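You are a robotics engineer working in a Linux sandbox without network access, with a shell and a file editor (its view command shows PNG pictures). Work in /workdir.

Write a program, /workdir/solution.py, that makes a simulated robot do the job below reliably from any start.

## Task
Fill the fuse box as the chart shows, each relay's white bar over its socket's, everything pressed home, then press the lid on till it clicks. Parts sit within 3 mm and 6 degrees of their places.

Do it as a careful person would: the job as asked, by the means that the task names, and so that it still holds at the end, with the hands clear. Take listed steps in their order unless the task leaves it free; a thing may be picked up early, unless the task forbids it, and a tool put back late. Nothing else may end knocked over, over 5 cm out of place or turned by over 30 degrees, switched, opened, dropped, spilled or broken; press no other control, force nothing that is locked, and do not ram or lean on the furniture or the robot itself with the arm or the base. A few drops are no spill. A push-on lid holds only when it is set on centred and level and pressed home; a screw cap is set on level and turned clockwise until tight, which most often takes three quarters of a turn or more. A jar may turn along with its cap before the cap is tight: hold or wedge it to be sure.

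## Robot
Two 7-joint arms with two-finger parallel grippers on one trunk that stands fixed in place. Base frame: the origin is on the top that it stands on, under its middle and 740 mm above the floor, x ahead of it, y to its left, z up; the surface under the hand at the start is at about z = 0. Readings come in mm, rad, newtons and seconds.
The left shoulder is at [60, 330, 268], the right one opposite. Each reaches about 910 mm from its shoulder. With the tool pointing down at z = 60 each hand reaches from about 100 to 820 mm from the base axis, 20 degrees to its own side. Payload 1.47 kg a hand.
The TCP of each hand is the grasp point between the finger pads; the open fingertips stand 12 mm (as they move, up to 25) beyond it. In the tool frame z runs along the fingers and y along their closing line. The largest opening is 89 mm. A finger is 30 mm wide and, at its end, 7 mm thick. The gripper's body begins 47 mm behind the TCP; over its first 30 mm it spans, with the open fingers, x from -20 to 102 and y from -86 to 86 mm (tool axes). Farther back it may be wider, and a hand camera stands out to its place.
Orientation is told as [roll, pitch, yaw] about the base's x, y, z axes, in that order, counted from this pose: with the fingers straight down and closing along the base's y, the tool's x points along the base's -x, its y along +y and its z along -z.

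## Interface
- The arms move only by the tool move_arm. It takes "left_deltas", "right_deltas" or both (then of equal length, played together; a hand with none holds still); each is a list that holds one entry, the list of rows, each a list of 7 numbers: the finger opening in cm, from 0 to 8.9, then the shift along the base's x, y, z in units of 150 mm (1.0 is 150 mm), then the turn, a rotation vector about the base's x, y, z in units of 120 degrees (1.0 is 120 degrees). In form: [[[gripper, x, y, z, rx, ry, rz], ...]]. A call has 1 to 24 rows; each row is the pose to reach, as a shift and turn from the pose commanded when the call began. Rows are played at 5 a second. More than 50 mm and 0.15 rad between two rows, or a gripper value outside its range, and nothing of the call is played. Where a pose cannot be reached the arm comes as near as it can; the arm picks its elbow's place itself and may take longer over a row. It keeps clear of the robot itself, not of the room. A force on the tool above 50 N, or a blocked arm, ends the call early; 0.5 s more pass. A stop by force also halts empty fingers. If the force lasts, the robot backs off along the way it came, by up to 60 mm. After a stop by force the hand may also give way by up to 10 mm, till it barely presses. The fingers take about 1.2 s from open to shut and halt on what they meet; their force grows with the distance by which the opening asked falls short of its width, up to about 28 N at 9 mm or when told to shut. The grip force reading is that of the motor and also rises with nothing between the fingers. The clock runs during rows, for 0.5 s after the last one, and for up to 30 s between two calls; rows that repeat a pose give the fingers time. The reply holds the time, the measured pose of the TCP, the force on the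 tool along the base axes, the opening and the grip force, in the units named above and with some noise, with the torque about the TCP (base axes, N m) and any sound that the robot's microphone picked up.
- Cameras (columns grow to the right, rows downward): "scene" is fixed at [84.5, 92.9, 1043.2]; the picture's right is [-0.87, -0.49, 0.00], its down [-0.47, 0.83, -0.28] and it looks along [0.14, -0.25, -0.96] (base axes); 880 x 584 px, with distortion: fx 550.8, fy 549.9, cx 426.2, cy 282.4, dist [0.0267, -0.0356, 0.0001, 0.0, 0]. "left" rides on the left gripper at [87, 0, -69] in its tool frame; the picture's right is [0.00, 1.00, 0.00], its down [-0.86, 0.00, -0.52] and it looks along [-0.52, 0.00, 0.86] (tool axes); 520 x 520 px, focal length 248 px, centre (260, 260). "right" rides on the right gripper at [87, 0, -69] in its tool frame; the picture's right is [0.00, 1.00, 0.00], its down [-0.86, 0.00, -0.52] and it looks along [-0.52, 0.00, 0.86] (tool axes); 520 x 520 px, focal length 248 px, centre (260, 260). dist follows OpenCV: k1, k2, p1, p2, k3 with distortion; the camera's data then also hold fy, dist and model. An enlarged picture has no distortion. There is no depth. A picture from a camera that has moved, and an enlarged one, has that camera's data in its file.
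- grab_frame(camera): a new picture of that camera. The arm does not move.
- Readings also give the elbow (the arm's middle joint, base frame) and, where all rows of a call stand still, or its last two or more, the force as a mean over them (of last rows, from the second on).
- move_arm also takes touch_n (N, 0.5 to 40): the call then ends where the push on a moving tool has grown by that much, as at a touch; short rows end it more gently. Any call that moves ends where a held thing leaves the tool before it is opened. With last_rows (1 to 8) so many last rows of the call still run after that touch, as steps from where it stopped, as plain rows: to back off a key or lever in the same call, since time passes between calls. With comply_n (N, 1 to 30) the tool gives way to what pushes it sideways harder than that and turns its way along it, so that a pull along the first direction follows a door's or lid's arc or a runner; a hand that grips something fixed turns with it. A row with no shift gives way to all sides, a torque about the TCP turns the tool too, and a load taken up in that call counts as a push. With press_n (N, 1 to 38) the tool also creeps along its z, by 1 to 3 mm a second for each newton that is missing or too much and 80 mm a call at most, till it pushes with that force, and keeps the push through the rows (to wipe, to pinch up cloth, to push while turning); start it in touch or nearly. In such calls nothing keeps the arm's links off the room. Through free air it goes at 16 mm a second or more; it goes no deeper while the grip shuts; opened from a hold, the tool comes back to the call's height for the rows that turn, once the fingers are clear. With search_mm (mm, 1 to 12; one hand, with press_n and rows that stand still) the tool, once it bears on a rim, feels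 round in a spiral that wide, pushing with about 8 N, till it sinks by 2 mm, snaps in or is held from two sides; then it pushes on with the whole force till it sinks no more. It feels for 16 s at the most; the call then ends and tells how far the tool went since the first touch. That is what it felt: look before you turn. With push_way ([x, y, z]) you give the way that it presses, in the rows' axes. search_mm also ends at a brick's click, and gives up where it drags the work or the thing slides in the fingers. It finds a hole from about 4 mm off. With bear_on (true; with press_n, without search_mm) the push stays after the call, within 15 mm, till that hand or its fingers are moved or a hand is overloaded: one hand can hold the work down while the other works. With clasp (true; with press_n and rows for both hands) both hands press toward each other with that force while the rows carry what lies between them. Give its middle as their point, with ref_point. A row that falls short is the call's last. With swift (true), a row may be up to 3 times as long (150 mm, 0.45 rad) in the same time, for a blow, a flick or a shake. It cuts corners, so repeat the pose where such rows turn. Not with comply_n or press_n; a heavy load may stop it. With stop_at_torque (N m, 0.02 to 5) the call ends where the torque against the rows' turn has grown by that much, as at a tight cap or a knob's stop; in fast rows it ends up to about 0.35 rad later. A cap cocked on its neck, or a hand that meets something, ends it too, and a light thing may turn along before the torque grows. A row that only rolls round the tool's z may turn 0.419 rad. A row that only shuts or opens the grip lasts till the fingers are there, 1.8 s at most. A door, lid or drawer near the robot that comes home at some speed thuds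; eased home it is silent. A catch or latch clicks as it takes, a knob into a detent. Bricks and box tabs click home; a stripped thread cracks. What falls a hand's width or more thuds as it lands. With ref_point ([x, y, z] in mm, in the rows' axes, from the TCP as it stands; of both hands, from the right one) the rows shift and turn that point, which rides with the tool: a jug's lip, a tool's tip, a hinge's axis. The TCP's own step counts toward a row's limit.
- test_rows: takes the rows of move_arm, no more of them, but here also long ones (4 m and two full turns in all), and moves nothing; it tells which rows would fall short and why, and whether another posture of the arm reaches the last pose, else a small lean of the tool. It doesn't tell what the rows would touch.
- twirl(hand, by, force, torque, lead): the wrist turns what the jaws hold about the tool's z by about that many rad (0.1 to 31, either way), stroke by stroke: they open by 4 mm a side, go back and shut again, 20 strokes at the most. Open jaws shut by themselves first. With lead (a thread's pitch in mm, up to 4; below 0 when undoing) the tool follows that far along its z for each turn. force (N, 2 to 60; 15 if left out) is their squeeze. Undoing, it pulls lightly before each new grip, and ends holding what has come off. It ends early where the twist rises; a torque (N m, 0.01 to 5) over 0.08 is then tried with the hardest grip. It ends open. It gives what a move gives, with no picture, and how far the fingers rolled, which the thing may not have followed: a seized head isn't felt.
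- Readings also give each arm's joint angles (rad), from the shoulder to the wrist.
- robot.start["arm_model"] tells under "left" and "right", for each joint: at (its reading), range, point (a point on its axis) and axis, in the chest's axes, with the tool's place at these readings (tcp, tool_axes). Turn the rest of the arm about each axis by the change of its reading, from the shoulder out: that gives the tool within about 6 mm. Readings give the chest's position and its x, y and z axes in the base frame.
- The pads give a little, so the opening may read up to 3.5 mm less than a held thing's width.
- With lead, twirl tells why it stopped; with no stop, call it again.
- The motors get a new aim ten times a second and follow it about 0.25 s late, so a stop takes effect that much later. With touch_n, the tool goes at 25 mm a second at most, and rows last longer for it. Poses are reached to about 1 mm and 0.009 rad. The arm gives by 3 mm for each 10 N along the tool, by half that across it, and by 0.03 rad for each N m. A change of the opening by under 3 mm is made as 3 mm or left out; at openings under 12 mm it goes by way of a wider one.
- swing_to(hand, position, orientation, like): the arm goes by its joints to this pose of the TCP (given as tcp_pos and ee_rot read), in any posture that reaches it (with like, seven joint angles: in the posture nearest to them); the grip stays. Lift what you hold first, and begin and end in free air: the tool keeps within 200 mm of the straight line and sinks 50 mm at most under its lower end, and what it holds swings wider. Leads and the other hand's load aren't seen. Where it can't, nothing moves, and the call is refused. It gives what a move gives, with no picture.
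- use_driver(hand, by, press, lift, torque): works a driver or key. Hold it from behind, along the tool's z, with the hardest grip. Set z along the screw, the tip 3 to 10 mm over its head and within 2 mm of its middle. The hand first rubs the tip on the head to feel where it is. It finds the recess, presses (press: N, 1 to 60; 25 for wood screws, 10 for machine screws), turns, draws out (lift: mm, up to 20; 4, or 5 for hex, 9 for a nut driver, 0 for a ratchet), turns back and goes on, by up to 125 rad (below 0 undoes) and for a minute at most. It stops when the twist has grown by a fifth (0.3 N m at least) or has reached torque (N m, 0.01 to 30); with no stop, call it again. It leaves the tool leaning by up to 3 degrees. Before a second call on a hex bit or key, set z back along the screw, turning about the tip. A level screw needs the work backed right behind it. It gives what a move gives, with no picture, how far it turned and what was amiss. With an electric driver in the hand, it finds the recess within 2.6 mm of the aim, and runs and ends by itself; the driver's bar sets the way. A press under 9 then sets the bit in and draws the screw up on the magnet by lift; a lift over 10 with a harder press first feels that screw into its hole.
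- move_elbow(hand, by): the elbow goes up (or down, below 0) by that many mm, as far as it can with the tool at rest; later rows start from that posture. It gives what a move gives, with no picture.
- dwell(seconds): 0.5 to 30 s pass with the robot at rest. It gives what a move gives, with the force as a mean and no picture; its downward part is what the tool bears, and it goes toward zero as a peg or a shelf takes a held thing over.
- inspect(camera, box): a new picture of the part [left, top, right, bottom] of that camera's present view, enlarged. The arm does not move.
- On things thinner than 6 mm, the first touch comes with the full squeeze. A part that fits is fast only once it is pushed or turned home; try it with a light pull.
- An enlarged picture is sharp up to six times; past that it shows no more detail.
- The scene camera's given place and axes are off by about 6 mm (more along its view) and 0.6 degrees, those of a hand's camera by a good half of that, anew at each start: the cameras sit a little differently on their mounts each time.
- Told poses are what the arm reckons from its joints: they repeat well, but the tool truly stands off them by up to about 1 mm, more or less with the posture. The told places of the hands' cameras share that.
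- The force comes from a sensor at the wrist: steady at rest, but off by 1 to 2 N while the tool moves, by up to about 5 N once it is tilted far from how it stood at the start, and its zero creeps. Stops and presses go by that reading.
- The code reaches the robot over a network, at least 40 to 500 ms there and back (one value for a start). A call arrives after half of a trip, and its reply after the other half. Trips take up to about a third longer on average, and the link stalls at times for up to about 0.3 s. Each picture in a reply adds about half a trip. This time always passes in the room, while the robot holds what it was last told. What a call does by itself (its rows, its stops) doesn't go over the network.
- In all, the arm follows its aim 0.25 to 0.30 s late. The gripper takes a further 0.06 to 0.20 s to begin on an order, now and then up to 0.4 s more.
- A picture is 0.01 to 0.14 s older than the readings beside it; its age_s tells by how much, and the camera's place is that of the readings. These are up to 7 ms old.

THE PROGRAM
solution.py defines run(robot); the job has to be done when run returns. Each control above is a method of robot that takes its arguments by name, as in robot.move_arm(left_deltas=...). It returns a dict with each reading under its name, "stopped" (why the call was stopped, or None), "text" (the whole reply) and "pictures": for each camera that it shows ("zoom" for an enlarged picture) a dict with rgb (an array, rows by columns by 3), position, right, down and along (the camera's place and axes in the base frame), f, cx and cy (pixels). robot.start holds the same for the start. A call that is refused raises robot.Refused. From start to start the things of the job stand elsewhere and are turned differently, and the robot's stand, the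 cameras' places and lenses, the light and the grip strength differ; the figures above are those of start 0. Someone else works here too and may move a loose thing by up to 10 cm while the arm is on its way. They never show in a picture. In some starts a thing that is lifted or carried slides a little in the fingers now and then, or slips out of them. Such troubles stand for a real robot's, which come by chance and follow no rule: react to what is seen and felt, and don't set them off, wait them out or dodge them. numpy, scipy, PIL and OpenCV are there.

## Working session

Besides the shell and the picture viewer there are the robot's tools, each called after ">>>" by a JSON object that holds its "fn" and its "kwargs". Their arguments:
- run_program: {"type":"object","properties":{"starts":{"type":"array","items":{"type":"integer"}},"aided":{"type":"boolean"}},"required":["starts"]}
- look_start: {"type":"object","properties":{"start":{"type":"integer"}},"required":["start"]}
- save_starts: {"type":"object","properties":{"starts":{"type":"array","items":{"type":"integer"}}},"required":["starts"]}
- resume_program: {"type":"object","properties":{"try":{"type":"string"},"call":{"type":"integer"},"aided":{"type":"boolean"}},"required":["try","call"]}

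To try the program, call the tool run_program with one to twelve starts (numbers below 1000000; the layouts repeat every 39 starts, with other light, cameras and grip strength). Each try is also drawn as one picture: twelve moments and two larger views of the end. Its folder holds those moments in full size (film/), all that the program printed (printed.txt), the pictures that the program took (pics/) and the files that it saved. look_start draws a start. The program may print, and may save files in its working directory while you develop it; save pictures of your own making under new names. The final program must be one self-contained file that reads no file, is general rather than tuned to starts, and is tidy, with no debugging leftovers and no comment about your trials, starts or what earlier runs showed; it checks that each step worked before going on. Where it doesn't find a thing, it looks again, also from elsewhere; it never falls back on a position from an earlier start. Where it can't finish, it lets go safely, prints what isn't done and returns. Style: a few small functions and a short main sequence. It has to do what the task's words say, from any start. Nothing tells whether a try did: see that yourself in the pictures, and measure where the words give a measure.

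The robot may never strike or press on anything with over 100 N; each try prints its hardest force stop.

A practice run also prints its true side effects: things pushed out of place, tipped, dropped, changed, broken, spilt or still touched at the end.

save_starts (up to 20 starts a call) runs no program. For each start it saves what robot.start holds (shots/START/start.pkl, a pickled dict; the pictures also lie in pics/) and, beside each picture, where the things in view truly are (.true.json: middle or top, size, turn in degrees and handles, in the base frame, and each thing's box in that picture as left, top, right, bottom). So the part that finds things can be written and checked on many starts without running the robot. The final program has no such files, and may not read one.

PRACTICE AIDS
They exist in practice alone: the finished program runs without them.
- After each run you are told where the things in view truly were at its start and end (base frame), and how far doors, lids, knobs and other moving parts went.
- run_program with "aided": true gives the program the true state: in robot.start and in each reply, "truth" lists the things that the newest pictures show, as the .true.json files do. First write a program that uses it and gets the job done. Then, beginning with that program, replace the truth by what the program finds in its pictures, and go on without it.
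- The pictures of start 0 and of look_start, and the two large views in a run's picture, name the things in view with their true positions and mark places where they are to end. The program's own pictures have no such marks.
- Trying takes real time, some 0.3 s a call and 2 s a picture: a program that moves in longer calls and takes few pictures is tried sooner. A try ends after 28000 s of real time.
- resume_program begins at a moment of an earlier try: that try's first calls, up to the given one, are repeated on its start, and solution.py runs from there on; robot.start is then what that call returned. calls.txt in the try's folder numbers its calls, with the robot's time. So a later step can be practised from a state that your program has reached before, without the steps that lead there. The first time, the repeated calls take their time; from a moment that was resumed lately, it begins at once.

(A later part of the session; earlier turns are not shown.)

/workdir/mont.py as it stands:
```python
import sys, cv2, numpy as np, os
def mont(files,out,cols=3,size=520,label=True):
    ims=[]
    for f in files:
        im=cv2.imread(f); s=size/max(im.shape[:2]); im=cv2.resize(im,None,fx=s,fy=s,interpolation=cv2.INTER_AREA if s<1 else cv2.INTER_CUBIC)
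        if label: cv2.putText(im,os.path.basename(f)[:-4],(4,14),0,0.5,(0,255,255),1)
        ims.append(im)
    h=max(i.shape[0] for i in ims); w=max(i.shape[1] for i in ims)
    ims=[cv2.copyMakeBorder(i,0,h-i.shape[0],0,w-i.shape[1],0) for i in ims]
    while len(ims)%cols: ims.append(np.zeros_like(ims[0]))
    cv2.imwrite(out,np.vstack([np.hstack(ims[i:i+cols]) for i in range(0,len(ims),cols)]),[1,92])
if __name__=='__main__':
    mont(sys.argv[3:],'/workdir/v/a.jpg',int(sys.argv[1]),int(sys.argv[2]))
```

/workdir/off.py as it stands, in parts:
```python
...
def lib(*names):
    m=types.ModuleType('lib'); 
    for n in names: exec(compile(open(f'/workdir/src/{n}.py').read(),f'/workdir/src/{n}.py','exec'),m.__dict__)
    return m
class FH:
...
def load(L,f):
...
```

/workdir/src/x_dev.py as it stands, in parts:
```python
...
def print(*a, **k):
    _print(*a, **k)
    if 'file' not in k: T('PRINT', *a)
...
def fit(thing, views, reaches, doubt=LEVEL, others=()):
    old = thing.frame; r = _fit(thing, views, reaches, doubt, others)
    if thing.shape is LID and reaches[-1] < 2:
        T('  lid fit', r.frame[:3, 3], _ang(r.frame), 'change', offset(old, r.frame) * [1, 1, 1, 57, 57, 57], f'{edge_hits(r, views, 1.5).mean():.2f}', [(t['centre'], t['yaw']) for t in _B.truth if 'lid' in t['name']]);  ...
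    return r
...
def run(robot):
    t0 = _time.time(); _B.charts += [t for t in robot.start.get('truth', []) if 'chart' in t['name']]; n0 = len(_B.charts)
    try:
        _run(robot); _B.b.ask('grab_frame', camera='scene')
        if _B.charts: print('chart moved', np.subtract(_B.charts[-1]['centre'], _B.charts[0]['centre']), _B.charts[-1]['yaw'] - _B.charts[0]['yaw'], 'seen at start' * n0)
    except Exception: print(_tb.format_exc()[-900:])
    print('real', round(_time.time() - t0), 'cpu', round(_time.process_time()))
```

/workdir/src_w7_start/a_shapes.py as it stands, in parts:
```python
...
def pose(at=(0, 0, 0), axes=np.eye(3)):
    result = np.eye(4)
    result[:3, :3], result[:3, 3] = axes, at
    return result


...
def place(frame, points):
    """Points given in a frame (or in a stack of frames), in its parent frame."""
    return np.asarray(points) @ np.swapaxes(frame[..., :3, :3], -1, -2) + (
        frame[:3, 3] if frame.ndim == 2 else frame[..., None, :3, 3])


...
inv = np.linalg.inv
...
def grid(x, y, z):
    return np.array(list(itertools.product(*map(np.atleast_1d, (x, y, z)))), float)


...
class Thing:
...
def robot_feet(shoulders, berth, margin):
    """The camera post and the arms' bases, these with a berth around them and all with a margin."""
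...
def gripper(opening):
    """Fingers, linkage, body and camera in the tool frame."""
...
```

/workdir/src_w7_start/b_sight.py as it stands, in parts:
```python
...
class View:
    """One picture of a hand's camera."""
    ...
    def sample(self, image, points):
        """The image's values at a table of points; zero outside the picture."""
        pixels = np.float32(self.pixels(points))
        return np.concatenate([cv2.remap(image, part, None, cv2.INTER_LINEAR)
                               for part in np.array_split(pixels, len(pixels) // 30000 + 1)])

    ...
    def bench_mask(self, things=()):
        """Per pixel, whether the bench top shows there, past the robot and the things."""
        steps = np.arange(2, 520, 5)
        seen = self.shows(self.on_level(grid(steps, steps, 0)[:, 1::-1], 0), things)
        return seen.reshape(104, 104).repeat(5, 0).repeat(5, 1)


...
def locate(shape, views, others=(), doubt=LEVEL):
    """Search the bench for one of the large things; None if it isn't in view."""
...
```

```bash
cd /workdir; cat t30.py; cat off.py; cat t34.py; cat src/x_dev.py; ls runs | tail -30; ls runs/044_start139 | head -20; df -h . | tail -1
```

```text
from off import *
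import json,re
L=lib('a_shapes','b_sight','b_parts')
R='runs/032_start80/'
calls=[l.split() for l in open(R+'calls.txt')]
pc=[int(c[0]) for c in calls if c[0].isdigit() and c[-1] in('inspect','grab_frame')]
pics=[p for p in sorted(glob.glob(R+'pics/*.png')) if '000_' not in p]
print(len(pc),len(pics))
k,v=kept(L,R+'k0044.pkl')
for call,c,ang,col in ((42,(386.5,-211.8,14),(108.3,0,90),'black'),(39,(337.5,262.1,24.4),(-90.1,0,0),'black')):
    f=pics[pc.index(call)]; j=json.load(open(f[:-3]+'json')); print(f,{a:j[a] for a in j if a!='rgb'})
    v.rgb=np.float32(cv2.imread(f)[:,:,::-1]); v.focal=j['f']; v.centre=np.array([j['cx'],j['cy']])-.5
    fr=L.pose(c,L.Rotation.from_euler('ZYX',ang,degrees=True).as_matrix())@L.pose(-L.RELAY.centre)
    part=L.Thing(L.RELAY,fr); box=L.Thing(L.BOX,k['box']); hol=L.Thing(L.HOLDER,k['holder'])
    lab=L.tints(v,hol,[box]); pts=v.faces(part,[box,hol])[0]
    x,y=np.int32(v.pixels(pts)).T; print(lab[y,x], L.colour_at(v,lab,pts), k['grey']); print(np.median(v.rgb[y,x],0))
"""offline helpers"""
import pickle,sys,glob,time,types,numpy as np,cv2
np.set_printoptions(precision=2,suppress=True,linewidth=170)
def lib(*names):
    m=types.ModuleType('lib'); 
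    for n in names: exec(compile(open(f'/workdir/src/{n}.py').read(),f'/workdir/src/{n}.py','exec'),m.__dict__)
    return m
class FH:
    def __init__(s,name): s.name=name; s.mount=np.eye(4); s.grey=np.ones(3)
def mkview(L,e,hands):
    feet=L.robot_feet([(60,330,268),(60,-330,268)],0,3)
    v=L.View(e['pic'],hands[e['hand']],[L.Thing(L.gripper(round(float(e['open'][1]))),e['other']),feet])
    v.covers.append(L.Thing(L.gripper(round(float(e['open'][0]))),v.told@L.inv(L.CAMERA)))
    v.tag=e['tag']
    return v
def draw(L,v,things,size=520,others=(),col=(0,0,255)):
    im=cv2.resize(np.uint8(v.rgb[:,:,::-1]),(size,size),interpolation=cv2.INTER_CUBIC); s=size/len(v.rgb)
    for t in things:
        p=L.place(t.frame,t.shape.points); p=p[v.shows(p,(t,*others))]
        for x,y in (v.pixels(p)+.5)*s-.5: cv2.circle(im,(int(x*16),int(y*16)),12,col,-1,cv2.LINE_AA,4)
    cv2.putText(im,getattr(v,'tag',''),(4,14),0,0.5,(0,255,255),1)
    return im
def sheet(ims,cols,out='/workdir/v/a.jpg'):
    ims=list(ims)
    while len(ims)%cols: ims.append(ims[0]*0)
    cv2.imwrite(out,np.vstack([np.hstack(ims[i:i+cols]) for i in range(0,len(ims),cols)]),[1,92])

def load(L,f):
    d=pickle.load(open(f,'rb')); H={n:FH(n) for n in ('left','right')}
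    for n in H: H[n].mount=d['mounts'][n]
    V=[mkview(L,e,H) for e in d['log']]
    import tools; st=tools.start(0); A=[L.Arm(st['arm_model'][n],L.pose(st['chest position'])) for n in ('left','right')]
    for v,e in zip(V,d['log']):
        for k,n in enumerate(('left','right')):
            m=13 if n==e['hand'] else 21; v.covers.append(L.Balls(A[k].balls(e['q'][k][None])[0,:m],L.RADII[:m]+5))
    for v in V[:2]: v.hand.grey=np.median(v.rgb[v.bench_mask()],0)
    box=L.Thing(L.BOX,d['boxes']['left']); hol=L.fit(L.Thing(L.HOLDER,d['things']['holder']),[v for v in V if v.tag=='survey'],(8,5,3,2))
    lid=L.Thing(L.LID,d['things']['lid']); chart=L.Thing(L.CHART,d['things']['chart'])
    T=[t for t in d['truth'] if 'blade' in t['name'] or 'relay' in t['name']]
    return d,V,box,hol,lid,chart,T
def truthR(L,t): return L.turn(L.Z,t['yaw'])@L.turn(L.Y,t.get('tilt',0))
DATA=[f for f in sorted(glob.glob('/workdir/runs/008*/data.pkl')+glob.glob('/workdir/runs/011*/data.pkl')) if __import__('os').path.getsize(f)>1e6 and '008_start6' not in f]
cv2.setNumThreads(1)

def shapes_for(L,c): return [L.RELAY] if c=='black' else [L.FUSE,L.RELAY] if c in ('yellow','blue') else [L.FUSE]
def tcol(t): return {'lamp':'black','flasher':'yellow','horn':'blue'}.get(t['name'].split()[0],t['name'].split()[0])

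def kept(L,f):
    k=pickle.load(open(f,'rb')); h=FH('x'); h.mount=k['mount']; h.grey=k['grey']
    v=L.View.__new__(L.View); v.rgb=np.float32(k['rgb']); v.hand=h; v.told=k['told']; v.focal=k['focal']; v.centre=k['centre']
    v.covers=[L.Thing(L.gripper(round(k['open'][1])),k['tools'][1]),L.robot_feet([(60,330,268),(60,-330,268)],0,3),L.Thing(L.gripper(round(k['open'][0])),v.told@L.inv(L.CAMERA))]
    v.tag=f.split('/')[-2][:11].replace('start','')+' '+f[-8:-4]
    return k,v
def draw2(L,v,t,others=(),crop=None,size=520):
    im=cv2.resize(np.uint8(v.rgb[:,:,::-1]),(1040,1040),interpolation=cv2.INTER_CUBIC); p=(v.pixels(v.edges(t,others,1)[0])+.5)*2-.5
    for x,y in p: cv2.circle(im,(int(x*16),int(y*16)),20,(0,0,255),-1,cv2.LINE_AA,4)
    c=(p.max(0)+p.min(0))/2; r=int(np.ptp(p,axis=0).max()/2+25); im=cv2.getRectSubPix(im,(2*r,2*r),tuple(map(float,c))); im=cv2.resize(im,(size,size),interpolation=cv2.INTER_AREA)
    cv2.putText(im,getattr(v,'tag',''),(4,14),0,0.5,(0,255,255),1); return im
from t21 import *
b=bench(9,-240); b.chart=L.Thing(L.CHART,L.pose((558.7,-264.7,135))@L.turn(L.Z,-19)@L.turn(L.Y,-62))
h=b.hands[1]; q1=np.array([2.51, -0.824, -0.77, 2.74, 2.508, -1.103, -2.464]); q2=np.array([2.171, -0.726, -0.977, 2.67, 1.543, -0.435, -2.032])
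t=h.arm.chain(q1[None])[0][0]; low=h.arm.solve(L.raised(t,-134)[None],q1[None])[0][0]; print(low)
for a,c in ((q1,low),(q1,q2)):
  way=np.linspace(a,c,5)
  gaps=b.chart.distance(h.arm.balls(way),999)-L.RADII
  print(np.c_[h.arm.chain(way)[0][:,:3,3],h.arm.chain(way)[1][:,3],gaps.min(1),gaps.argmin(1)].round())


# ---- development hooks (not part of the final program)
import warnings; warnings.simplefilter('ignore')
import time as _time, pickle as _pickle, traceback as _tb
np.set_printoptions(precision=1, suppress=True, linewidth=190)
_log = open('trace.txt', 'w'); _B = SimpleNamespace(b=None, n=0, calls=0, truth=[], views=[], charts=[], cpu=0, clock=0, swings=[])
def T(*a): print(f"[{_B.calls} {_B.b.reading['clock']:.0f}s]", *a, file=_log, flush=True)
_print = print
def print(*a, **k):
    _print(*a, **k)
    if 'file' not in k: T('PRINT', *a)
def _ang(f): return np.degrees(Rotation.from_matrix(f[:3, :3]).as_euler('ZYX'))
_ask = Bench.ask
def ask(self, control, **a):
    _B.b = self; _B.calls += 1
    cpu = _time.process_time() - _B.cpu
    try: r = _ask(self, control, **a)
    except Setback as e:
        _B.calls -= 1; T('  refused', control, a.get('hand'), a.get('position') and np.array(a['position']), 'from', [h.tool[:3, 3] for h in self.hands], str(e)[-60:]); raise
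    if control == 'swing_to':
        h = [h for h in self.hands if h.name == a['hand']][0]; q = np.array(r[h.name + '_joint angles']); dq = np.abs(q - h.angles).max()
        over = r['clock'] - _B.clock - cpu - 1.2 * dq; way = np.linspace(h.angles, q, 20)
        _B.swings.append((_B.calls, h.side, bool(h.held), dq, over, cpu, *h.angles, *q, *h.arm.rooms(way, self.large_things(), h.other.arm.balls(h.other.angles[None])).min(1)[[0, 1, 2, 3, -1]])); np.save('swings.npy', _B.swings)
    _B.cpu, _B.clock = _time.process_time(), r.get('clock', _B.clock)
    for t in r.get('truth') or ():
        if 'chart' in t['name'] and _B.charts and t['centre'] != _B.charts[-1]['centre']: T('CHART MOVED', t['centre'])
    if r.get('truth'): _B.truth = r['truth']; _B.charts += [t for t in r['truth'] if 'chart' in t['name']]
    if r.get('pictures'): _B.n += 1
    if control == 'move_arm' and (len(a) > 1 or r['stopped'] or 'heard' in r['text']) and not ('left_deltas' in a and 'right_deltas' in a):
        h = 'left' if 'left_deltas' in a else 'right'
        extra = [l for l in r['text'].split('\n') if not l.startswith(('left', 'right', 'clock', 'chest')) and 'stopped' not in l and 'stops so' not in l]
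        T(' move', h, {k: v for k, v in a.items() if 'deltas' not in k and k != 'push_way'}, np.array(r[h + '_tcp_pos']), 'F', np.array(r[h + '_wrist_force']), 'open', r[h + '_opening'], (r['stopped'] or '').split('): ')[-1][:40], [e[-40:] for e in extra])
    elif r.get('stopped') or 'heard' in r['text']: T(' ', control, r['stopped'], [l for l in r['text'].split('\n') if 'heard' in l])
    return r
Bench.ask = ask
_look = Hand.look
def look(self, *a):
    v = _look(self, *a)
    if v: v.n = _B.calls; v.truth = _B.truth; _B.view = v
    return v
Hand.look = look
def _draw(v, things, tag, others=()):
    im = np.uint8(v.rgb[:, :, ::-1]).copy()
    for t in things:
        p = place(t.frame, t.shape.points); p = p[v.shows(p, (t, *others))]
        for x, y in v.pixels(p): cv2.circle(im, (int(x * 16), int(y * 16)), 14, (0, 0, 255), -1, cv2.LINE_AA, 4)
    cv2.putText(im, f'{v.n} {tag}', (4, 18), 0, 0.65, (0, 255, 255), 2); cv2.imwrite(f'o{v.n:04d}_{tag.split()[0]}.jpg', im, [1, 85])
def _keep(v, **k):
    _pickle.dump(dict(rgb=np.uint8(v.rgb), told=v.told, focal=v.focal, centre=v.centre, mount=v.hand.mount, grey=v.hand.grey, truth=v.truth,
        tools=[h.tool for h in (v.hand, v.hand.other)], open=[v.hand.opening, v.hand.other.opening], **k), open(f'k{v.n:04d}.pkl', 'wb'))
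def _err(shape, frame):
    c = place(frame, (0, 0, 4.45 if shape is FUSE else 6.65))
    t = min(_B.truth, key=lambda t: np.linalg.norm(t['centre'] - c), default=None)
    return f"vs {t['name']} {c - t['centre']} tilt {t.get('tilt')}" if t else ''
def _wrap(name, after):
    f = globals()[name]
    def g(*a, **k):
        t0 = _time.process_time(); r = f(*a, **k); after(r, _time.process_time() - t0, *a); return r
    globals()[name] = g
def _rec(p, dt, view, labels, colour, shapes, spot, supports, others):
    T('  recognise', title(p), middle(p), _ang(p.frame), f'merit {p.merit:.0f} {p.clarity:.2f} {dt:.1f}s', _err(p.shape, p.frame) if p.merit > 20 else '')
    _draw(view, [p], f'rec {colour} {p.merit:.0f} {p.clarity:.2f}', supports)
    if 20 < p.merit and p.clarity < 0.7: _keep(view, colour=colour, spot=spot, box=_B.b.box.frame, holder=_B.b.holder.frame)
_wrap('recognise', _rec)
_wrap('best_plan', lambda p, dt, *a: T('plan', title(p.part), p.kind, p.hand.name, p.tool[:3, 3], _ang(p.tool @ DOWN), f'{(p.path[-1] - p.tool)[:2, 3].round() if len(p.path) > 1 else str()} open {p.opening} w {p.width:.1f} cost {p.cost:.1f} {dt:.1f}s'))
_wrap('calibrate', lambda f, dt, h, *a: T('calib', h.name, f[:3, 3], _ang(f), offset(np.eye(4), h.mount) * [1, 1, 1, 57, 57, 57]))
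_wrap('read_chart', lambda s, dt, b: T('chart', [t.colour for t in s], b.chart.frame[:3, 3], 'lid', b.lid.frame[:2, 3]))
_wrap('find_lid', lambda r, dt, b: T('lid', b.lid.frame[:3, 3], _ang(b.lid.frame), f'{dt:.1f}s'))
_wrap('box_as_seen', lambda c, dt, b, h, p: T('  box corr', place(c, p) - p, _ang(c)))
_wrap('meeting', lambda r, dt, *a: T('  meeting', r[0][:3, 3], _ang(r[0] @ DOWN), _ang(r[1] @ DOWN), f'{dt:.1f}s'))
_fih = find_in_hand
def find_in_hand(hand, view):
    others = ()
    old = hand.held.frame; _keep(view, held=old, fuse=hand.held.shape is FUSE, own=hand is view.hand)
    try: return _fih(hand, view)
    finally:
        p = Thing(hand.held.shape, hand.tool @ hand.held.frame); judged(p, view, 0 * view.rgb[..., 0], others, 0.4)
        T('  in hand', hand.name, hand.held.frame[:3, 3], 'change', offset(old, hand.held.frame) * [1, 1, 1, 57, 57, 57], f'{p.clarity:.2f}', _err(p.shape, p.frame)); _draw(view, [p], f'held {p.clarity:.2f}')
_grip = Hand.grip
def grip(self, o):
    r = _grip(self, o)
    if o == 0 or r > o + 2: T(' grip', self.name, r, self.read('finger_force'), self.read('wrist_force'))
    return r
Hand.grip = grip
_fit = fit
def fit(thing, views, reaches, doubt=LEVEL, others=()):
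    old = thing.frame; r = _fit(thing, views, reaches, doubt, others)
    if thing.shape is LID and reaches[-1] < 2:
        T('  lid fit', r.frame[:3, 3], _ang(r.frame), 'change', offset(old, r.frame) * [1, 1, 1, 57, 57, 57], f'{edge_hits(r, views, 1.5).mean():.2f}', [(t['centre'], t['yaw']) for t in _B.truth if 'lid' in t['name']]); _draw(views[0], [r], 'lid'); _keep(views[0], lid=r.frame)
    return r
_run = run
def run(robot):
    t0 = _time.time(); _B.charts += [t for t in robot.start.get('truth', []) if 'chart' in t['name']]; n0 = len(_B.charts)
    try:
        _run(robot); _B.b.ask('grab_frame', camera='scene')
        if _B.charts: print('chart moved', np.subtract(_B.charts[-1]['centre'], _B.charts[0]['centre']), _B.charts[-1]['yaw'] - _B.charts[0]['yaw'], 'seen at start' * n0)
    except Exception: print(_tb.format_exc()[-900:])
    print('real', round(_time.time() - t0), 'cpu', round(_time.process_time()))
032_start80
032_start81
032_start82
032_start83
032_start84
032_start85
033_start85
034_start85
035_start100
035_start105
035_start119
035_start123
035_start124
035_start163
036_start105
037_start105
038_start105
039_start105
040_start105
041_start105
042_start0
043_start105
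044_start112
044_start130
044_start139
044_start144
044_start151
044_start178
044_start183
044_start91
calls.txt
film
film.png
k0066.pkl
k0074.pkl
k0075.pkl
k0077.pkl
k0082.pkl
k0089.pkl
k0094.pkl
k0102.pkl
k0105.pkl
k0107.pkl
k0108.pkl
k0119.pkl
k0130.pkl
k0135.pkl
k0171.pkl
k0186.pkl
k0220.pkl
/dev/vda        252G  7.7G   74G  10% /
```

```bash
cd /workdir; cat src/b_sight.py; grep -n "def look" -A32 src/c_arms.py; grep -n "TILES\|CHART" src/a_shapes.py
```

```text
# ------------------------------------------------------------------ sight

class View:
    """One picture of a hand's camera."""

    def __init__(self, picture, hand, covers):
        self.rgb, self.hand, self.covers = np.float32(picture["rgb"]), hand, covers
        axes = Rotation.from_matrix(np.array([picture[k] for k in ("right", "down", "along")]).T)
        self.told = pose(picture["position"], axes.as_matrix())
        self.focal, self.centre = picture["f"], np.array([picture["cx"], picture["cy"]]) - 0.5

    @property
    def eye(self):
        return self.told @ self.hand.mount

    @property
    def ahead(self):
        """The point of the bench in the middle of the picture."""
        return self.on_level(self.centre[None], 0)[0]

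    def pixels(self, points):
        local = place(inv(self.eye), points)
        return self.focal * local[..., :2] / np.maximum(local[..., 2:], 1) + self.centre

    def rays(self, pixels):
        return np.c_[(pixels - self.centre) / self.focal, np.ones(len(pixels))] @ self.eye[:3, :3].T

    def on_level(self, pixels, height):
        """Where the pixels' rays meet a level plane."""
        rays, origin = self.rays(pixels), self.eye[:3, 3]
        return origin + rays * (height - origin[2]) / np.minimum(rays[:, 2:], -1e-3)

    def grain(self, point):
        """The size of a pixel at a point."""
        return max(place(inv(self.eye), point)[2], 1) / self.focal

    def sample(self, image, points):
        """The image's values at a table of points; zero outside the picture."""
        pixels = np.float32(self.pixels(points))
        return np.concatenate([cv2.remap(image, part, None, cv2.INTER_LINEAR)
                               for part in np.array_split(pixels, len(pixels) // 30000 + 1)])

    def shows(self, points, things=()):
        pixels = self.pixels(points)
        seen = ((pixels > 3) & (pixels < len(self.rgb) - 4)).all(1)
        for thing in (*self.covers, *things):
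            seen[seen] = ~thing.hides(points[seen], self.eye[:3, 3])
        return seen

    def edges(self, thing, others, spacing):
        """Points on the visible edges of a thing, no closer in the picture than spacing, and the edges' ways."""
        points, ways = place(thing.frame, thing.shape.points), thing.shape.ways @ thing.frame[:3, :3].T
        seen = np.flatnonzero(self.shows(points, (thing, *others)))
        cells = np.int32(self.pixels(points[seen]) * self.grain(thing.frame[:3, 3]) / spacing)
        seen = seen[np.unique(cells @ (1, 4096), return_index=True)[1]]
        return place(thing.frame, thing.shape.outline(seen, place(inv(thing.frame), self.eye[:3, 3]))), ways[seen]

    def faces(self, thing, others=()):
        """The visible points of a thing's skin and the area that each takes in the picture."""
        points = place(thing.frame, thing.shape.skin)
        areas = thing.shape.patches @ thing.frame[:3, :3].T @ unit(self.eye[:3, 3] - thing.frame[:3, 3])
        seen = (areas > 0) & self.shows(points, others)
        return points[seen], areas[seen]

    def bench_mask(self, things=()):
        """Per pixel, whether the bench top shows there, past the robot and the things."""
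        steps = np.arange(2, 520, 5)
        seen = self.shows(self.on_level(grid(steps, steps, 0)[:, 1::-1], 0), things)
        return seen.reshape(104, 104).repeat(5, 0).repeat(5, 1)


def find_edges(view, thing, reach, others=()):
    """For each visible edge point: the point, the way across the edge, and the
    distance to and contrast of the best picture edge within reach."""
    points, ways = view.edges(thing, others, 1)
    across = unit(np.cross(points - view.eye[:3, 3], ways))
    if not len(points):
        return points, across, np.zeros(0), np.zeros(0)
    grain = view.grain(thing.frame[:3, 3])
    step = max(reach / 10, 0.8 * grain)
    shifts = step * np.arange(-int(reach / step) - 2, int(reach / step) + 3)
    image = cv2.GaussianBlur(np.sqrt(view.rgb + 8), (0, 0), 0.8 * step / grain)
    lines = points[:, None] + shifts[:, None] * across[:, None]
    profile = sum(view.sample(image, lines + along * ways[:, None]) for along in (-1.5 * step, 0, 1.5 * step)) / 3
    slope = np.linalg.norm(profile[:, 2:] - profile[:, :-2], axis=2)
    before, peak, after = slope[:, :-2], slope[:, 1:-1], slope[:, 2:]
    merit = np.minimum(peak, 1.5) * ((peak >= before) & (peak > after)) * np.exp(-(shifts[2:-2] / reach) ** 2)
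    best = np.arange(len(points)), merit.argmax(1)
    fraction = 0.5 * (before - after)[best] / np.minimum((before - 2 * peak + after)[best], -1e-6)
    return points, across, shifts[2:-2][best[1]] + step * np.clip(fraction, -1, 1), peak[best] * (merit[best] > 0)


FREE = np.array([20, 20, 20, 0.3, 0.3, 0.3])
LEVEL = np.array([20, 20, 0.01, 1e-4, 1e-4, 0.3])
LEANING = np.array([20, 20, 2, 0.3, 0.3, 0.3])


def fit(thing, views, reaches, doubt=LEVEL, others=()):
    """Shift and turn a thing till its edges lie on those in the pictures.
    Doubt says how far each of its six coordinates may be off."""
    first = thing.frame
    for reach in reaches:
        points, across, misses, contrast = map(np.concatenate, zip(*(find_edges(v, thing, reach, others) for v in views)))
        rows = np.c_[across, np.cross(points - thing.frame[:3, 3], across)]
        weights, spent, step = np.clip(contrast / 0.5 - 0.3, 0, 1), offset(first, thing.frame), np.zeros(6)
        for tolerance in reach * np.array([0.6, 0.4, 0.25, 0.15, 0.15]):
            trust = weights / (1 + ((misses - rows @ step) / tolerance) ** 2) ** 2 / (tolerance + 0.5) ** 2
            step = np.linalg.solve(rows.T * trust @ rows + np.diag(doubt ** -2.0), rows.T * trust @ misses - spent / doubt ** 2)
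        thing.frame = moved(thing.frame, step)
    return thing


def match(shape, frames, view, reach, others=(), fill=None, cell=0.8):
    """Slide each frame across the view, by up to reach, to where the shape's edges meet most
    picture edges and its faces cover most of a fill map. Returns the things so placed, the best first."""
    scale, count = view.grain(frames[0][:3, 3]) / cell, int(reach / cell)
    image, fill = (cv2.resize(full, None, fx=scale, fy=scale, interpolation=cv2.INTER_AREA)
                   for full in (np.sqrt(view.rgb + 8), 0 * view.rgb[..., 0] if fill is None else fill))
    across, down = (cv2.Sobel(cv2.GaussianBlur(image, (0, 0), 0.6), -1, *order, scale=0.25) for order in ((1, 0), (0, 1)))
    slopes = np.array([np.linalg.norm(np.cos(a) * across + np.sin(a) * down, axis=2) for a in np.arange(12) * np.pi / 12])
    crests = np.clip((slopes - 1.5 * np.roll(slopes, 6, 0) - 0.12) / 0.35, 0, 1)
    maps = [(crest + cv2.dilate(crest, np.ones((3, 3)))) / 2 - 0.4 for crest in crests] + [fill]
    maps = np.pad(np.float32(maps), ((0, 0), (count, count + 1), (count, count + 1)), constant_values=-0.2)
    windows = np.lib.stride_tricks.sliding_window_view(maps, (2 * count + 1,) * 2, (1, 2))
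    results = []
    for frame in frames:
        thing = Thing(shape, frame)
        (points, ways), (skin, areas) = view.edges(thing, others, 2), view.faces(thing, others)
        along = view.pixels(points + ways) - view.pixels(points)
        layers = np.r_[np.round(np.arctan2(along[:, 0], -along[:, 1]) * 12 / np.pi) % 12, np.full(len(skin), 12)]
        x, y = np.int32((view.pixels(np.vstack([points, skin])) + 0.5) * scale).T
        scores = np.tensordot(np.float32(np.r_[np.ones(len(points)), areas / 25]), windows[np.int32(layers), y, x], 1)
        row, column = np.unravel_index(scores.argmax(), scores.shape)
        thing.frame = pose(view.eye[:3, :2] @ (column - count, row - count) * cell) @ frame
        results.append((scores.max(), thing))
    return [thing for _, thing in sorted(results, key=lambda result: -result[0])]


def calibrate(hand, box, views):
    """Work out how the camera sits on a hand from its views of the box; returns the box's frame."""
    corners, sightings = np.vstack([RELAY_SOCKETS, FUSE_SOCKETS]), []
    for view in views:
        frames = [pose(depth * view.eye[:3, 2]) @ box.frame @ turn(Z, yaw) for depth in range(-12, 13, 4) for yaw in (-1.5, 0, 1.5)]
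        tries = [fit(lead, [view], (3, 2, 1.2, 1), FREE) for lead in match(BOX, frames, view, 16, cell=1.2)[:4]]
        hits = [edge_hits(thing, [view], 0.6).mean() for thing in tries]
        if max(hits) > 0.6:
            sightings.append((view, view.pixels(place(tries[np.argmax(hits)].frame, corners))))
    if len(sightings) < 2:
        raise Setback(f"the {hand.name} camera gets no two clear views of the box")

    def misses(guess):
        hand.mount = moved(np.eye(4), guess[:6] * [1, 1, 1, 0.002, 0.002, 0.002])
        frame = moved(box.frame, [*guess[6:8], 0, 0, 0, guess[8] / 100])
        return frame, np.r_[np.ravel([v.pixels(place(frame, corners)) - p for v, p in sightings]), guess[:6] / 4]

    return misses(least_squares(lambda guess: misses(guess)[1], np.zeros(9)).x)[0]


def edge_hits(thing, views, tolerance, others=()):
    """Per visible edge point, how well a picture edge bears it out (0 to 1)."""
    found = [find_edges(view, thing, 2 * tolerance, others) for view in views]
    return np.concatenate([np.clip(contrast / 0.4 - 0.3, 0, 1) * np.exp(-(miss / tolerance) ** 2)
                           for _, _, miss, contrast in found] + [[0]])


def ring(half_x, half_y, z):
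    return np.vstack([grid(np.linspace(-half_x, half_x, 5), [-half_y, half_y], z),
                      grid([-half_x, half_x], np.linspace(-half_y, half_y, 7)[1:-1], z)])


def brightness(rgb):
    return np.log(rgb.max(2) + 10)


def warmth(rgb):
    return np.log((rgb[..., 0] + 10) / (rgb[..., 2] + 10))


def roughness(rgb):
    slopes = np.linalg.norm(np.gradient(cv2.GaussianBlur(brightness(rgb), (0, 0), 1)), axis=0)
    return 8 * cv2.GaussianBlur(np.minimum(cv2.dilate(slopes, np.ones((5, 5))), 0.05), (0, 0), 1.5)


# Per large thing: a picture feature, points where it is high, points where it
# is low, how the thing stands, and the turns to try.
PATTERNS = {
    BOX: (brightness,
          np.vstack([RELAY_SOCKETS + d for d in grid([-9, 9], [-9, 9], 0)] + [FUSE_SOCKETS + 9 * d for d in (X, -X)]
                    + [ring(85, 130, 0)]),
          np.vstack([grid(4, np.arange(-90, 91, 15), 38), grid([25, 45], [-50, 0, 50], 42), ring(58, 103, 24),
                     grid(-27, np.arange(-67.5, 68, 27), 42)]), np.eye(4), range(0, 360, 6)),
    HOLDER: (warmth, np.vstack([ring(48, 95, 20), grid(0, np.arange(-60, 61, 30), 20)]), ring(76, 123, 10),
             np.eye(4), range(0, 180, 9)),
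    LID: (roughness, np.vstack([ring(62, 106, 58), grid([-40, 40], np.arange(-40, 41, 16), 58)]),
          np.vstack([grid(np.arange(-44, 45, 22), [-88, -68, 68, 88], 58), ring(92, 136, 30)[::2]]), np.eye(4), range(0, 180, 6)),
    CHART: (brightness, np.vstack([ring(137, 200, 0), FUSE_TILES + 20 * X, FUSE_TILES - 20 * X, RELAY_TILES + 28 * X]),
            np.vstack([FUSE_TILES[1:] + (s, 26, 0) for s in (-20, 20)] + [grid(-4, np.arange(-160, 161, 40), 0),
                      grid([-90, -50, 20, 60], [-183, 183], 0), grid([20, 60], [-92, 0, 92], 0)]),
            CHART_SLOPE, range(-45, 46, 6)),
}


def locate(shape, views, others=(), doubt=LEVEL):
    """Search the bench for one of the large things; None if it isn't in view."""
    feature, high, low, stance, yaws = PATTERNS[shape]
    points = place(stance, np.vstack([high, low]))
    signs = np.r_[np.ones(len(high)), -np.ones(len(low))]
    spots = grid(np.arange(60, 680, 10), np.arange(-720, 640, 10), 0)
    spots = spots[np.all([thing.distance(spots) > 30 for thing in others] + [spots[:, 0] > 0], 0)]
    leads = []
    for view in views:
        image = cv2.GaussianBlur(feature(view.rgb), (0, 0), 1.5) + 10
        image *= view.bench_mask(others)
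        near = spots[view.shows(spots, others)]
        for yaw in yaws if len(near) else ():
            values = view.sample(image, near[:, None] + place(turn(Z, yaw), points))
            seen = values > 8
            values = (values - (values * seen).sum(1, keepdims=True) / (seen.sum(1, keepdims=True) + 1e-6)) * seen
            match = values @ signs / np.sqrt((values ** 2).sum(1) + 0.01 * len(signs))
            leads += [(match[k], pose(near[k]) @ turn(Z, yaw) @ stance) for k in np.argsort(-match)[:2]]
    starts = [pose(shift) @ frame for _, frame in sorted(leads, key=lambda lead: -lead[0])[:3]
              for shift in np.outer((0, 28, -28), frame[:3, 0] * (1, 1, 0))]
    tries = [fit(Thing(shape, frame), views, (18, 13, 9, 6, 4), doubt, others) for frame in starts]
    scored = [(edge_hits(thing, views, 3, others), thing) for thing in tries]
    hits, best = max(scored, key=lambda entry: entry[0].sum() / (len(entry[0]) + 100), default=([0], None))
    return best if np.mean(hits) > 0.5 else None

271:    def look(self, point=None, span=70):
272-        """A picture of the whole view, or of so many mm around a point; None if that is out of view."""
273-        if point is None:
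274-            picture = self.bench.ask("grab_frame", camera=self.name)["pictures"][self.name]
275-        else:
276-            local = place(inv(self.tool @ CAMERA @ self.mount), point)
277-            focal = self.bench.focal
278-            middle, half = 260 + focal * local[:2] / max(local[2], 1), int(np.clip(focal * span / 2 / max(local[2], 1), 44, 260))
279-            if np.abs(middle - 260).max() > 255:
280-                return None
281-            corner = np.clip(middle - half, 0, 520 - 2 * half).astype(int).tolist()
282-            picture = self.bench.ask("inspect", camera=self.name,
283-                                     box=corner + [c + 2 * half for c in corner])["pictures"]["zoom"]
284-        view = View(picture, self, [Thing(gripper(round(self.other.opening)), self.other.tool), self.bench.seen_feet]
285-                    + [Balls(hand.arm.balls(hand.angles[None])[0, :21], RADII[:21] + 5) for hand in (self.other,)]
286-                    + [Balls(self.arm.balls(self.angles[None])[0, :13], RADII[:13] + 5)])
287-        view.covers.append(Thing(gripper(round(self.opening)), view.told @ inv(CAMERA)))
288-        return view
289-
290-
291-def eased(tool, distance):
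292-    """The tool, shifted toward the open space over the middle of the bench."""
293-    way = np.array([380, tool[1, 3], max(340, tool[2, 3] + 30)]) - tool[:3, 3]
294-    return pose(unit(way) * min(distance, np.linalg.norm(way))) @ tool
295-
296-
297-def sighting(point, distance, heading, slant):
298-    """The tool pose whose camera sees a point from a distance, slanted from straight down toward a heading."""
299-    tool = turn(Z, heading) @ turn(Y, 31.14 - slant) @ DOWN
300-    return pose(point - distance * (tool @ CAMERA)[:3, 2] - (tool @ CAMERA)[:3, 3]) @ tool
301-
185:CHART_SLOPE = turn(Y, -62) @ pose(150 * X)
186:RELAY_TILES = grid(42, [138, 46, -46, -138], 0)
187:FUSE_TILES = grid(-49, 52.3 * np.arange(3, -4, -1), 0)
188:CHART = Shape([block(0, 0, 150, 210, -4, 0)],
189:              [mark(-16.5, 0, 107.5, 190, 0)] + [mark(x, y, 38, 37, 0) for x, y, _ in RELAY_TILES]
190:              + [mark(x + 28, y, 5.5, 30, 0) for x, y, _ in RELAY_TILES]
191:              + [mark(x, y, 36.5, 13.5, 0) for x, y, _ in FUSE_TILES], 10)
```

```bash
cd /workdir; ls runs/044_start139/pics | head -24; cat runs/044_start139/pics/022_zoom.json; echo; cat runs/044_start139/pics/021_right.json; echo; head -30 runs/044_start139/calls.txt; ls runs | wc -l; ls runs | tr '\n' ' '; ls shots | wc -l
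```

```text
000_left.json
000_left.png
000_right.json
000_right.png
000_scene.json
000_scene.png
011_left.json
011_left.png
018_right.json
018_right.png
021_right.json
021_right.png
022_zoom.json
022_zoom.png
029_zoom.json
029_zoom.png
032_zoom.json
032_zoom.png
038_zoom.json
038_zoom.png
039_left.json
039_left.png
049_zoom.json
049_zoom.png
{"position": [217.6, -71.8, 421.5], "right": [-0.0026, 1.0, -0.0007], "down": [0.6415, 0.0023, 0.7671], "along": [0.7671, 0.0015, -0.6415], "f": 487.5, "cx": 512.1, "cy": 279.7, "age_s": 0.05}
{"position": [217.5, -71.5, 421.4], "right": [-0.0027, 1.0, -0.0017], "down": [0.6415, 0.0031, 0.7671], "along": [0.7671, 0.0009, -0.6415], "f": 247.5, "cx": 260.0, "cy": 260.0, "age_s": 0.057}
1 0.9 s move_arm
2 1.9 s move_arm
3 3.3 s move_arm
4 5.1 s move_arm
5 7.2 s swing_to
6 8.6 s swing_to
7 9.6 s swing_to
8 11.1 s swing_to
9 11.4 s grab_frame
10 14.8 s swing_to
11 15.9 s swing_to
12 18.3 s swing_to
13 20.1 s swing_to
14 22.1 s swing_to
15 22.3 s grab_frame
16 35.0 s swing_to
17 35.2 s grab_frame
18 36.9 s inspect
19 41.1 s swing_to
20 43.1 s swing_to
21 45.2 s swing_to
22 47.9 s swing_to
23 48.1 s inspect
24 53.5 s swing_to
25 53.7 s inspect
26 57.5 s swing_to
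27 60.9 s swing_to
28 62.8 s swing_to
29 65.2 s swing_to
30 65.4 s inspect
129
002_start1 004_start1 005_start1 006_start1 007_start0 007_start2 008_start0 008_start1 008_start2 008_start3 008_start4 008_start5 008_start6 008_start7 009_start4 010_start5 011_start0 011_start11 011_start19 011_start25 011_start29 011_start3 011_start30 011_start33 011_start37 011_start6 012_start1 012_start3 012_start7 013_start0 013_start17 013_start29 013_start8 014_start0 014_start17 014_start29 014_start8 015_start2 015_start3 015_start4 015_start9 016_start3 017_start3 018_start4 019_start11 019_start19 019_start2 019_start29 019_start3 019_start9 020_start0 020_start20 020_start25 020_start30 020_start5 020_start6 020_start8 020_start9 021_start25 022_start25 023_start25 024_start20 025_start20 026_start0 026_start25 026_start30 026_start31 026_start32 026_start6 027_start20 028_start20 029_start0 029_start20 029_start26 029_start30 029_start31 029_start37 030_start40 030_start46 030_start49 030_start51 030_start52 030_start53 030_start54 030_start55 030_start56 030_start69 031_start57 031_start60 031_start61 031_start62 031_start63 031_start66 031_start67 031_start72 031_start73 031_start74 031_start75 031_start77 032_start80 032_start81 032_start82 032_start83 032_start84 032_start85 033_start85 034_start85 035_start100 035_start105 035_start119 035_start123 035_start124 035_start163 036_start105 037_start105 038_start105 039_start105 040_start105 041_start105 042_start0 043_start105 044_start112 044_start130 044_start139 044_start144 044_start151 044_start178 044_start183 044_start91 39
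```

```bash
cd /workdir; cat > t35.py <<'E'
from off import *
import json,os
L=lib('a_shapes','b_sight','b_parts')
feet=L.robot_feet([(60,330,268),(60,-330,268)],0,3)
def view(f,h):
    j=json.load(open(f[:-3]+'json')); j['rgb']=cv2.imread(f)[:,:,::-1]
    v=L.View(j,h,[feet]); v.covers.append(L.Thing(L.gripper(40),v.told@L.inv(L.CAMERA))); return v
out={}; 
for R in sorted(glob.glob('runs/0[1-9]*'),reverse=True):
    s=int(R.split('start')[1])
    if s in out or int(R[5:8])<12: continue
    pics=[p for p in sorted(glob.glob(R+'/pics/*.png')) if '/000_' not in p]
    z=[i for i,p in enumerate(pics) if 'zoom' in p]
    if not z or z[0]<3 or z[0]>8: continue
    side=pics[z[0]-1].split('_')[-1]; h=FH(side)
    first=view([p for p in pics if p.endswith(side)][0],h); h.grey=np.median(first.rgb[first.bench_mask()],0)
    v0,v=view(pics[z[0]-1],h),view(pics[z[0]],h)
    ch=L.locate(L.CHART,[v0])
    if not ch: print(R,'no chart'); continue
    L.fit(ch,[v],(4,3,2),L.FREE)
    out[s]=dict(file=pics[z[0]],grey=h.grey,chart=ch.frame)
    print(R,h.grey,flush=True) if 0 else 0
pickle.dump(out,open('charts.pkl','wb')); print(len(out),sorted(out))
E
time python3 t35.py
```

```text
Traceback (most recent call last):
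  File "/workdir/t35.py", line 16, in <module>
    first=view([p for p in pics if p.endswith(side)][0],h); h.grey=np.median(first.rgb[first.bench_mask()],0)
                                                                             ~~~~~~~~~^^^^^^^^^^^^^^^^^^^^
IndexError: boolean index did not match indexed array along axis 0; size of axis is 584 but size of corresponding boolean axis is 520

real	0m7.375s
user	0m7.124s
sys	0m0.359s
```

```bash
cd /workdir; sed -i "s/side=pics\[z\[0\]-1\].split('_')\[-1\]; h=FH(side)/side=pics[z[0]-1].split('_')[-1]; h=FH(side)\n    if 'scene' in side: continue/" t35.py; time python3 t35.py
cat > t36.py <<'E'
from off import *
import json
L=lib('a_shapes','b_sight','b_parts')
D=pickle.load(open('charts.pkl','rb'))
feet=L.robot_feet([(60,330,268),(60,-330,268)],0,3)
def view(f,h):
    j=json.load(open(f[:-3]+'json')); j['rgb']=cv2.imread(f)[:,:,::-1]
    v=L.View(j,h,[feet]); v.covers.append(L.Thing(L.gripper(40),v.told@L.inv(L.CAMERA))); return v
TILES=np.vstack([L.RELAY_TILES,L.FUSE_TILES])
EXP='black yellow black blue yellow red green blue orange green white'.split()
def tiles(s):
    d=D[s]; h=FH('x'); h.grey=d['grey']; v=view(d['file'],h)
    return v,[L.place(d['chart']@L.pose(t),L.grid(np.linspace(-28,16,8),np.linspace(-8,8,5),0)) for t in TILES]
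if __name__=='__main__':
  for s in sorted(D):
    v,P=tiles(s); c=np.array([np.median(v.sample(v.rgb,p[None])[0],0) for p in P])
    print(s,v.hand.grey.astype(int),*[c[k].astype(int) for k in (0,3,4,5,6,8,10)])
E
python3 t36.py
```

```text
63 [0, 1, 2, 3, 4, 5, 6, 7, 8, 9, 11, 17, 19, 20, 25, 26, 29, 30, 31, 32, 37, 40, 46, 49, 51, 52, 53, 54, 55, 56, 57, 60, 61, 62, 63, 66, 67, 69, 72, 73, 74, 75, 77, 80, 81, 82, 83, 84, 85, 91, 100, 105, 112, 119, 123, 124, 130, 139, 144, 151, 163, 178, 183]
0 [129 113  96] [49 43 39] [ 59  85 127] [200 154  27] [179  46  36] [ 53 123  59] [204  99  31] [213 193 170]
1 [109 124 120] [57 55 54] [ 67 107 171] [223 184  41] [198  56  50] [ 60 150  81] [232 123  45] [241 234 221]
2 [166 156 143] [59 55 53] [ 72 112 174] [235 191  40] [207  60  51] [ 65 158  82] [244 130  49] [248 238 219]
3 [137 133 119] [56 55 50] [ 68 105 159] [208 173  35] [187  55  46] [ 57 143  73] [223 121  41] [227 222 200]
4 [115 125 114] [55 53 51] [ 71 113 175] [202 159  34] [183  53  45] [ 59 144  74] [252 134  48] [252 245 223]
5 [117 114 108] [43 41 41] [ 52  84 139] [186 151  33] [165  45  41] [ 48 121  65] [190  98  36] [193 186 178]
6 [144 137 129] [59 56 55] [ 71 111 177] [226 185  44] [200  58  52] [ 62 154  83] [235 128  54] [235 233 225]
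7 [131 120 107] [60 54 51] [ 68 102 158] [229 182  38] [204  55  47] [ 59 142  73] [227 116  40] [231 216 197]
8 [137 134 120] [56 55 52] [ 70 111 173] [214 177  38] [197  57  50] [ 60 152  79] [233 125  45] [241 235 218]
9 [119 111 104] [45 43 43] [ 54  85 140] [196 156  34] [176  48  43] [ 52 127  68] [198 100  37] [202 193 183]
11 [109 104  97] [44 43 42] [ 54  87 141] [183 151  31] [163  45  40] [ 48 122  64] [186  97  35] [194 191 180]
17 [145 143 130] [61 57 56] [ 76 117 187] [248 199  44] [223  63  55] [ 68 162  86] [254 135  50] [254 254 238]
19 [147 143 139] [61 60 61] [ 73 118 195] [236 196  46] [211  62  57] [ 64 160  89] [246 133  52] [253 251 243]
20 [150 135 115] [65 58 52] [ 78 113 167] [254 201  45] [226  62  50] [ 70 161  79] [254 130  45] [254 240 211]
25 [149 136 122] [55 50 47] [ 70 104 158] [225 176  35] [204  55  46] [ 62 146  73] [237 120  41] [242 226 204]
26 [130 123 112] [57 56 53] [ 67  94 150] [210 173  38] [189  55  48] [ 58 141  75] [212 111  41] [215 207 193]
29 [140 136 129] [54 53 53] [ 63 102 166] [223 185  42] [198  57  52] [ 59 148  80] [227 122  45] [228 222 210]
30 [129 123 110] [49 47 44] [ 59  94 146] [198 163  32] [176  50  41] [ 53 132  66] [207 109  37] [212 204 184]
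31 [151 150 142] [55 55 53] [ 70 111 176] [224 190  42] [199  59  53] [ 60 153  82] [238 133  55] [238 246 233]
32 [135 132 131] [64 64 68] [ 78 127 212] [248 210  54] [221  67  65] [ 68 174 101] [254 144  61] [255 255 255]
37 [127 122 109] [47 46 44] [ 58  93 147] [200 168  33] [178  51  44] [ 52 135  69] [203 109  37] [211 206 189]
40 [144 135 120] [64 59 54] [ 76 117 177] [251 203  41] [219  62  52] [ 67 161  82] [247 130  45] [254 252 225]
46 [144 139 125] [69 66 63] [ 81 127 196] [243 203  44] [223  67  58] [ 71 176  93] [254 143  56] [254 254 236]
49 [144 140 133] [62 60 59] [ 74 119 189] [239 200  49] [211  64  57] [ 65 164  89] [247 138  58] [247 252 235]
51 [143 139 134] [65 65 66] [ 76 121 195] [251 209  51] [222  67  61] [ 66 166  93] [250 136  53] [253 248 237]
52 [123 124 125] [51 53 57] [ 59 101 174] [208 180  46] [183  56  54] [ 53 145  83] [206 117  47] [209 215 213]
53 [140 136 133] [64 63 64] [ 77 124 204] [251 213  50] [224  68  63] [ 69 173  97] [254 144  57] [254 254 253]
54 [139 142 145] [60 62 66] [ 70 119 208] [241 210  54] [216  67  65] [ 64 169  99] [244 137  58] [247 253 254]
55 [135 150 151] [66 63 64] [ 77 121 197] [254 210  64] [227  68  64] [ 71 174  99] [255 142  63] [254 247 238]
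56 [148 140 135] [52 50 50] [ 68 106 175] [226 184  41] [201  56  51] [ 63 150  82] [234 123  47] [239 228 220]
57 [144 132 117] [60 55 50] [ 72 108 163] [239 188  42] [211  59  48] [ 66 154  77] [245 128  49] [245 229 204]
60 [133 132 131] [52 53 56] [ 63 103 176] [217 186  45] [194  58  55] [ 57 148  85] [218 121  48] [221 221 217]
61 [184 170 157] [68 63 62] [ 80 122 195] [254 215  54] [235  68  61] [ 74 174  94] [254 143  58] [255 255 243]
62 [163 145 131] [64 57 55] [ 75 110 171] [243 193  57] [218  60  52] [ 68 156  82] [243 129  54] [243 234 216]
63 [148 149 145] [48 48 49] [ 61 100 168] [209 174  40] [186  53  50] [ 55 141  78] [217 116  45] [221 218 213]
66 [152 138 122] [65 59 55] [ 80 118 179] [254 205  43] [231  64  54] [ 71 165  83] [254 136  48] [253 246 220]
67 [130 122 106] [55 52 49] [ 67 104 161] [225 182  38] [203  57  49] [ 61 149  77] [232 120  42] [234 224 205]
69 [130 127 122] [54 53 53] [ 65 104 169] [220 182  41] [195  57  51] [ 58 147  80] [226 120  46] [231 228 217]
72 [124 117 101] [58 55 51] [ 69 105 163] [216 171  36] [194  57  48] [ 61 141  74] [235 124  44] [237 230 212]
73 [134 134 127] [56 57 56] [ 68 115 184] [219 191  41] [197  60  53] [ 60 157  84] [234 133  52] [240 247 231]
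74 [143 136 126] [56 53 51] [ 70 110 173] [225 182  39] [203  57  50] [ 62 151  80] [241 127  47] [247 236 217]
75 [141 136 121] [63 58 54] [ 72 110 169] [252 204  42] [225  63  54] [ 68 161  82] [252 130  45] [250 238 214]
77 [139 131 119] [57 54 51] [ 64 100 159] [229 188  39] [202  57  48] [ 59 144  75] [220 113  40] [229 221 207]
80 [148 136 123] [60 55 51] [ 72 108 167] [238 189  46] [209  59  50] [ 66 155  80] [243 128  50] [243 234 208]
81 [146 139 135] [55 51 52] [ 64 102 168] [210 172  39] [191  54  50] [ 58 144  80] [226 120  48] [232 223 214]
82 [131 122 113] [60 56 54] [ 74 111 176] [233 189  41] [207  59  51] [ 63 153  81] [246 129  51] [250 236 218]
83 [137 136 129] [57 56 56] [ 69 111 179] [234 197  45] [208  61  56] [ 63 159  87] [240 130  49] [241 237 225]
84 [145 136 128] [60 57 55] [ 69 107 170] [229 186  42] [206  59  52] [ 62 152  82] [238 126  47] [250 237 221]
85 [154 149 141] [62 61 61] [ 74 118 191] [231 194  45] [211  63  57] [ 64 161  88] [239 128  48] [251 243 232]
91 [155 142 133] [69 63 62] [ 81 120 194] [254 210  55] [233  67  59] [ 73 171  92] [254 139  56] [254 254 238]
100 [124 120 111] [53 53 52] [ 64 103 167] [222 187  40] [197  58  51] [ 59 151  80] [222 121  45] [223 220 208]
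105 [124 113 106] [55 51 51] [ 68 103 167] [229 179  40] [205  56  50] [ 61 145  78] [234 117  44] [240 222 209]
112 [137 133 126] [50 49 48] [ 61  98 161] [203 170  38] [183  52  47] [ 54 138  75] [215 116  43] [221 216 205]
119 [174 162 152] [65 60 58] [ 79 120 191] [254 206  46] [225  65  57] [ 70 169  90] [254 139  55] [254 254 238]
123 [134 128 120] [53 52 50] [ 62  99 160] [206 171  37] [185  53  47] [ 55 140  75] [215 115  42] [228 221 208]
124 [148 135 121] [61 56 52] [ 70 105 162] [232 184  39] [207  57  49] [ 62 146  75] [235 119  42] [241 222 203]
130 [132 119 106] [56 51 48] [ 65  97 151] [223 176  36] [198  54  46] [ 59 140  71] [223 112  39] [228 213 195]
139 [184 154 135] [82 68 62] [ 96 130 193] [254 227  57] [254  74  61] [ 88 187  96] [254 153  58] [254 254 240]
144 [132 134 134] [53 54 58] [ 64 109 185] [215 186  46] [190  58  55] [ 56 151  87] [219 124  50] [222 225 223]
151 [143 125 107] [53 45 40] [ 64  91 134] [205 152  28] [182  46  37] [ 54 122  59] [214 102  33] [217 196 171]
163 [159 162 162] [63 66 70] [ 74 127 214] [247 218  55] [219  70  67] [ 66 175 102] [250 144  59] [254 254 254]
178 [148 140 129] [58 56 54] [ 68 107 169] [241 197  48] [212  62  54] [ 65 158  83] [241 127  48] [242 229 212]
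183 [128 121 114] [52 49 49] [ 62  98 161] [216 175  39] [192  54  49] [ 56 139  75] [219 113  43] [223 215 204]
real	0m57.794s
user	0m55.073s
sys	0m2.259s
```

```bash
cd /workdir; python3 - <<'E'
import pickle,glob,subprocess
D=pickle.load(open('charts.pkl','rb')); fs=[]
for s in (1,4,55,139):
    f=D[s]['file']; R=f.rsplit('/',1)[0]; P=[p for p in sorted(glob.glob(R+'/*.png')) if '/000_' not in p]
    fs+=[P[0],P[1],f]
print(fs); subprocess.run(['python3','mont.py','6','300',*fs])
E
```

```text
['runs/012_start1/pics/003_left.png', 'runs/012_start1/pics/006_right.png', 'runs/012_start1/pics/010_zoom.png', 'runs/015_start4/pics/004_left.png', 'runs/015_start4/pics/007_right.png', 'runs/015_start4/pics/011_zoom.png', 'runs/030_start55/pics/006_right.png', 'runs/030_start55/pics/010_left.png', 'runs/030_start55/pics/014_zoom.png', 'runs/044_start139/pics/011_left.png', 'runs/044_start139/pics/018_right.png', 'runs/044_start139/pics/022_zoom.png']
```

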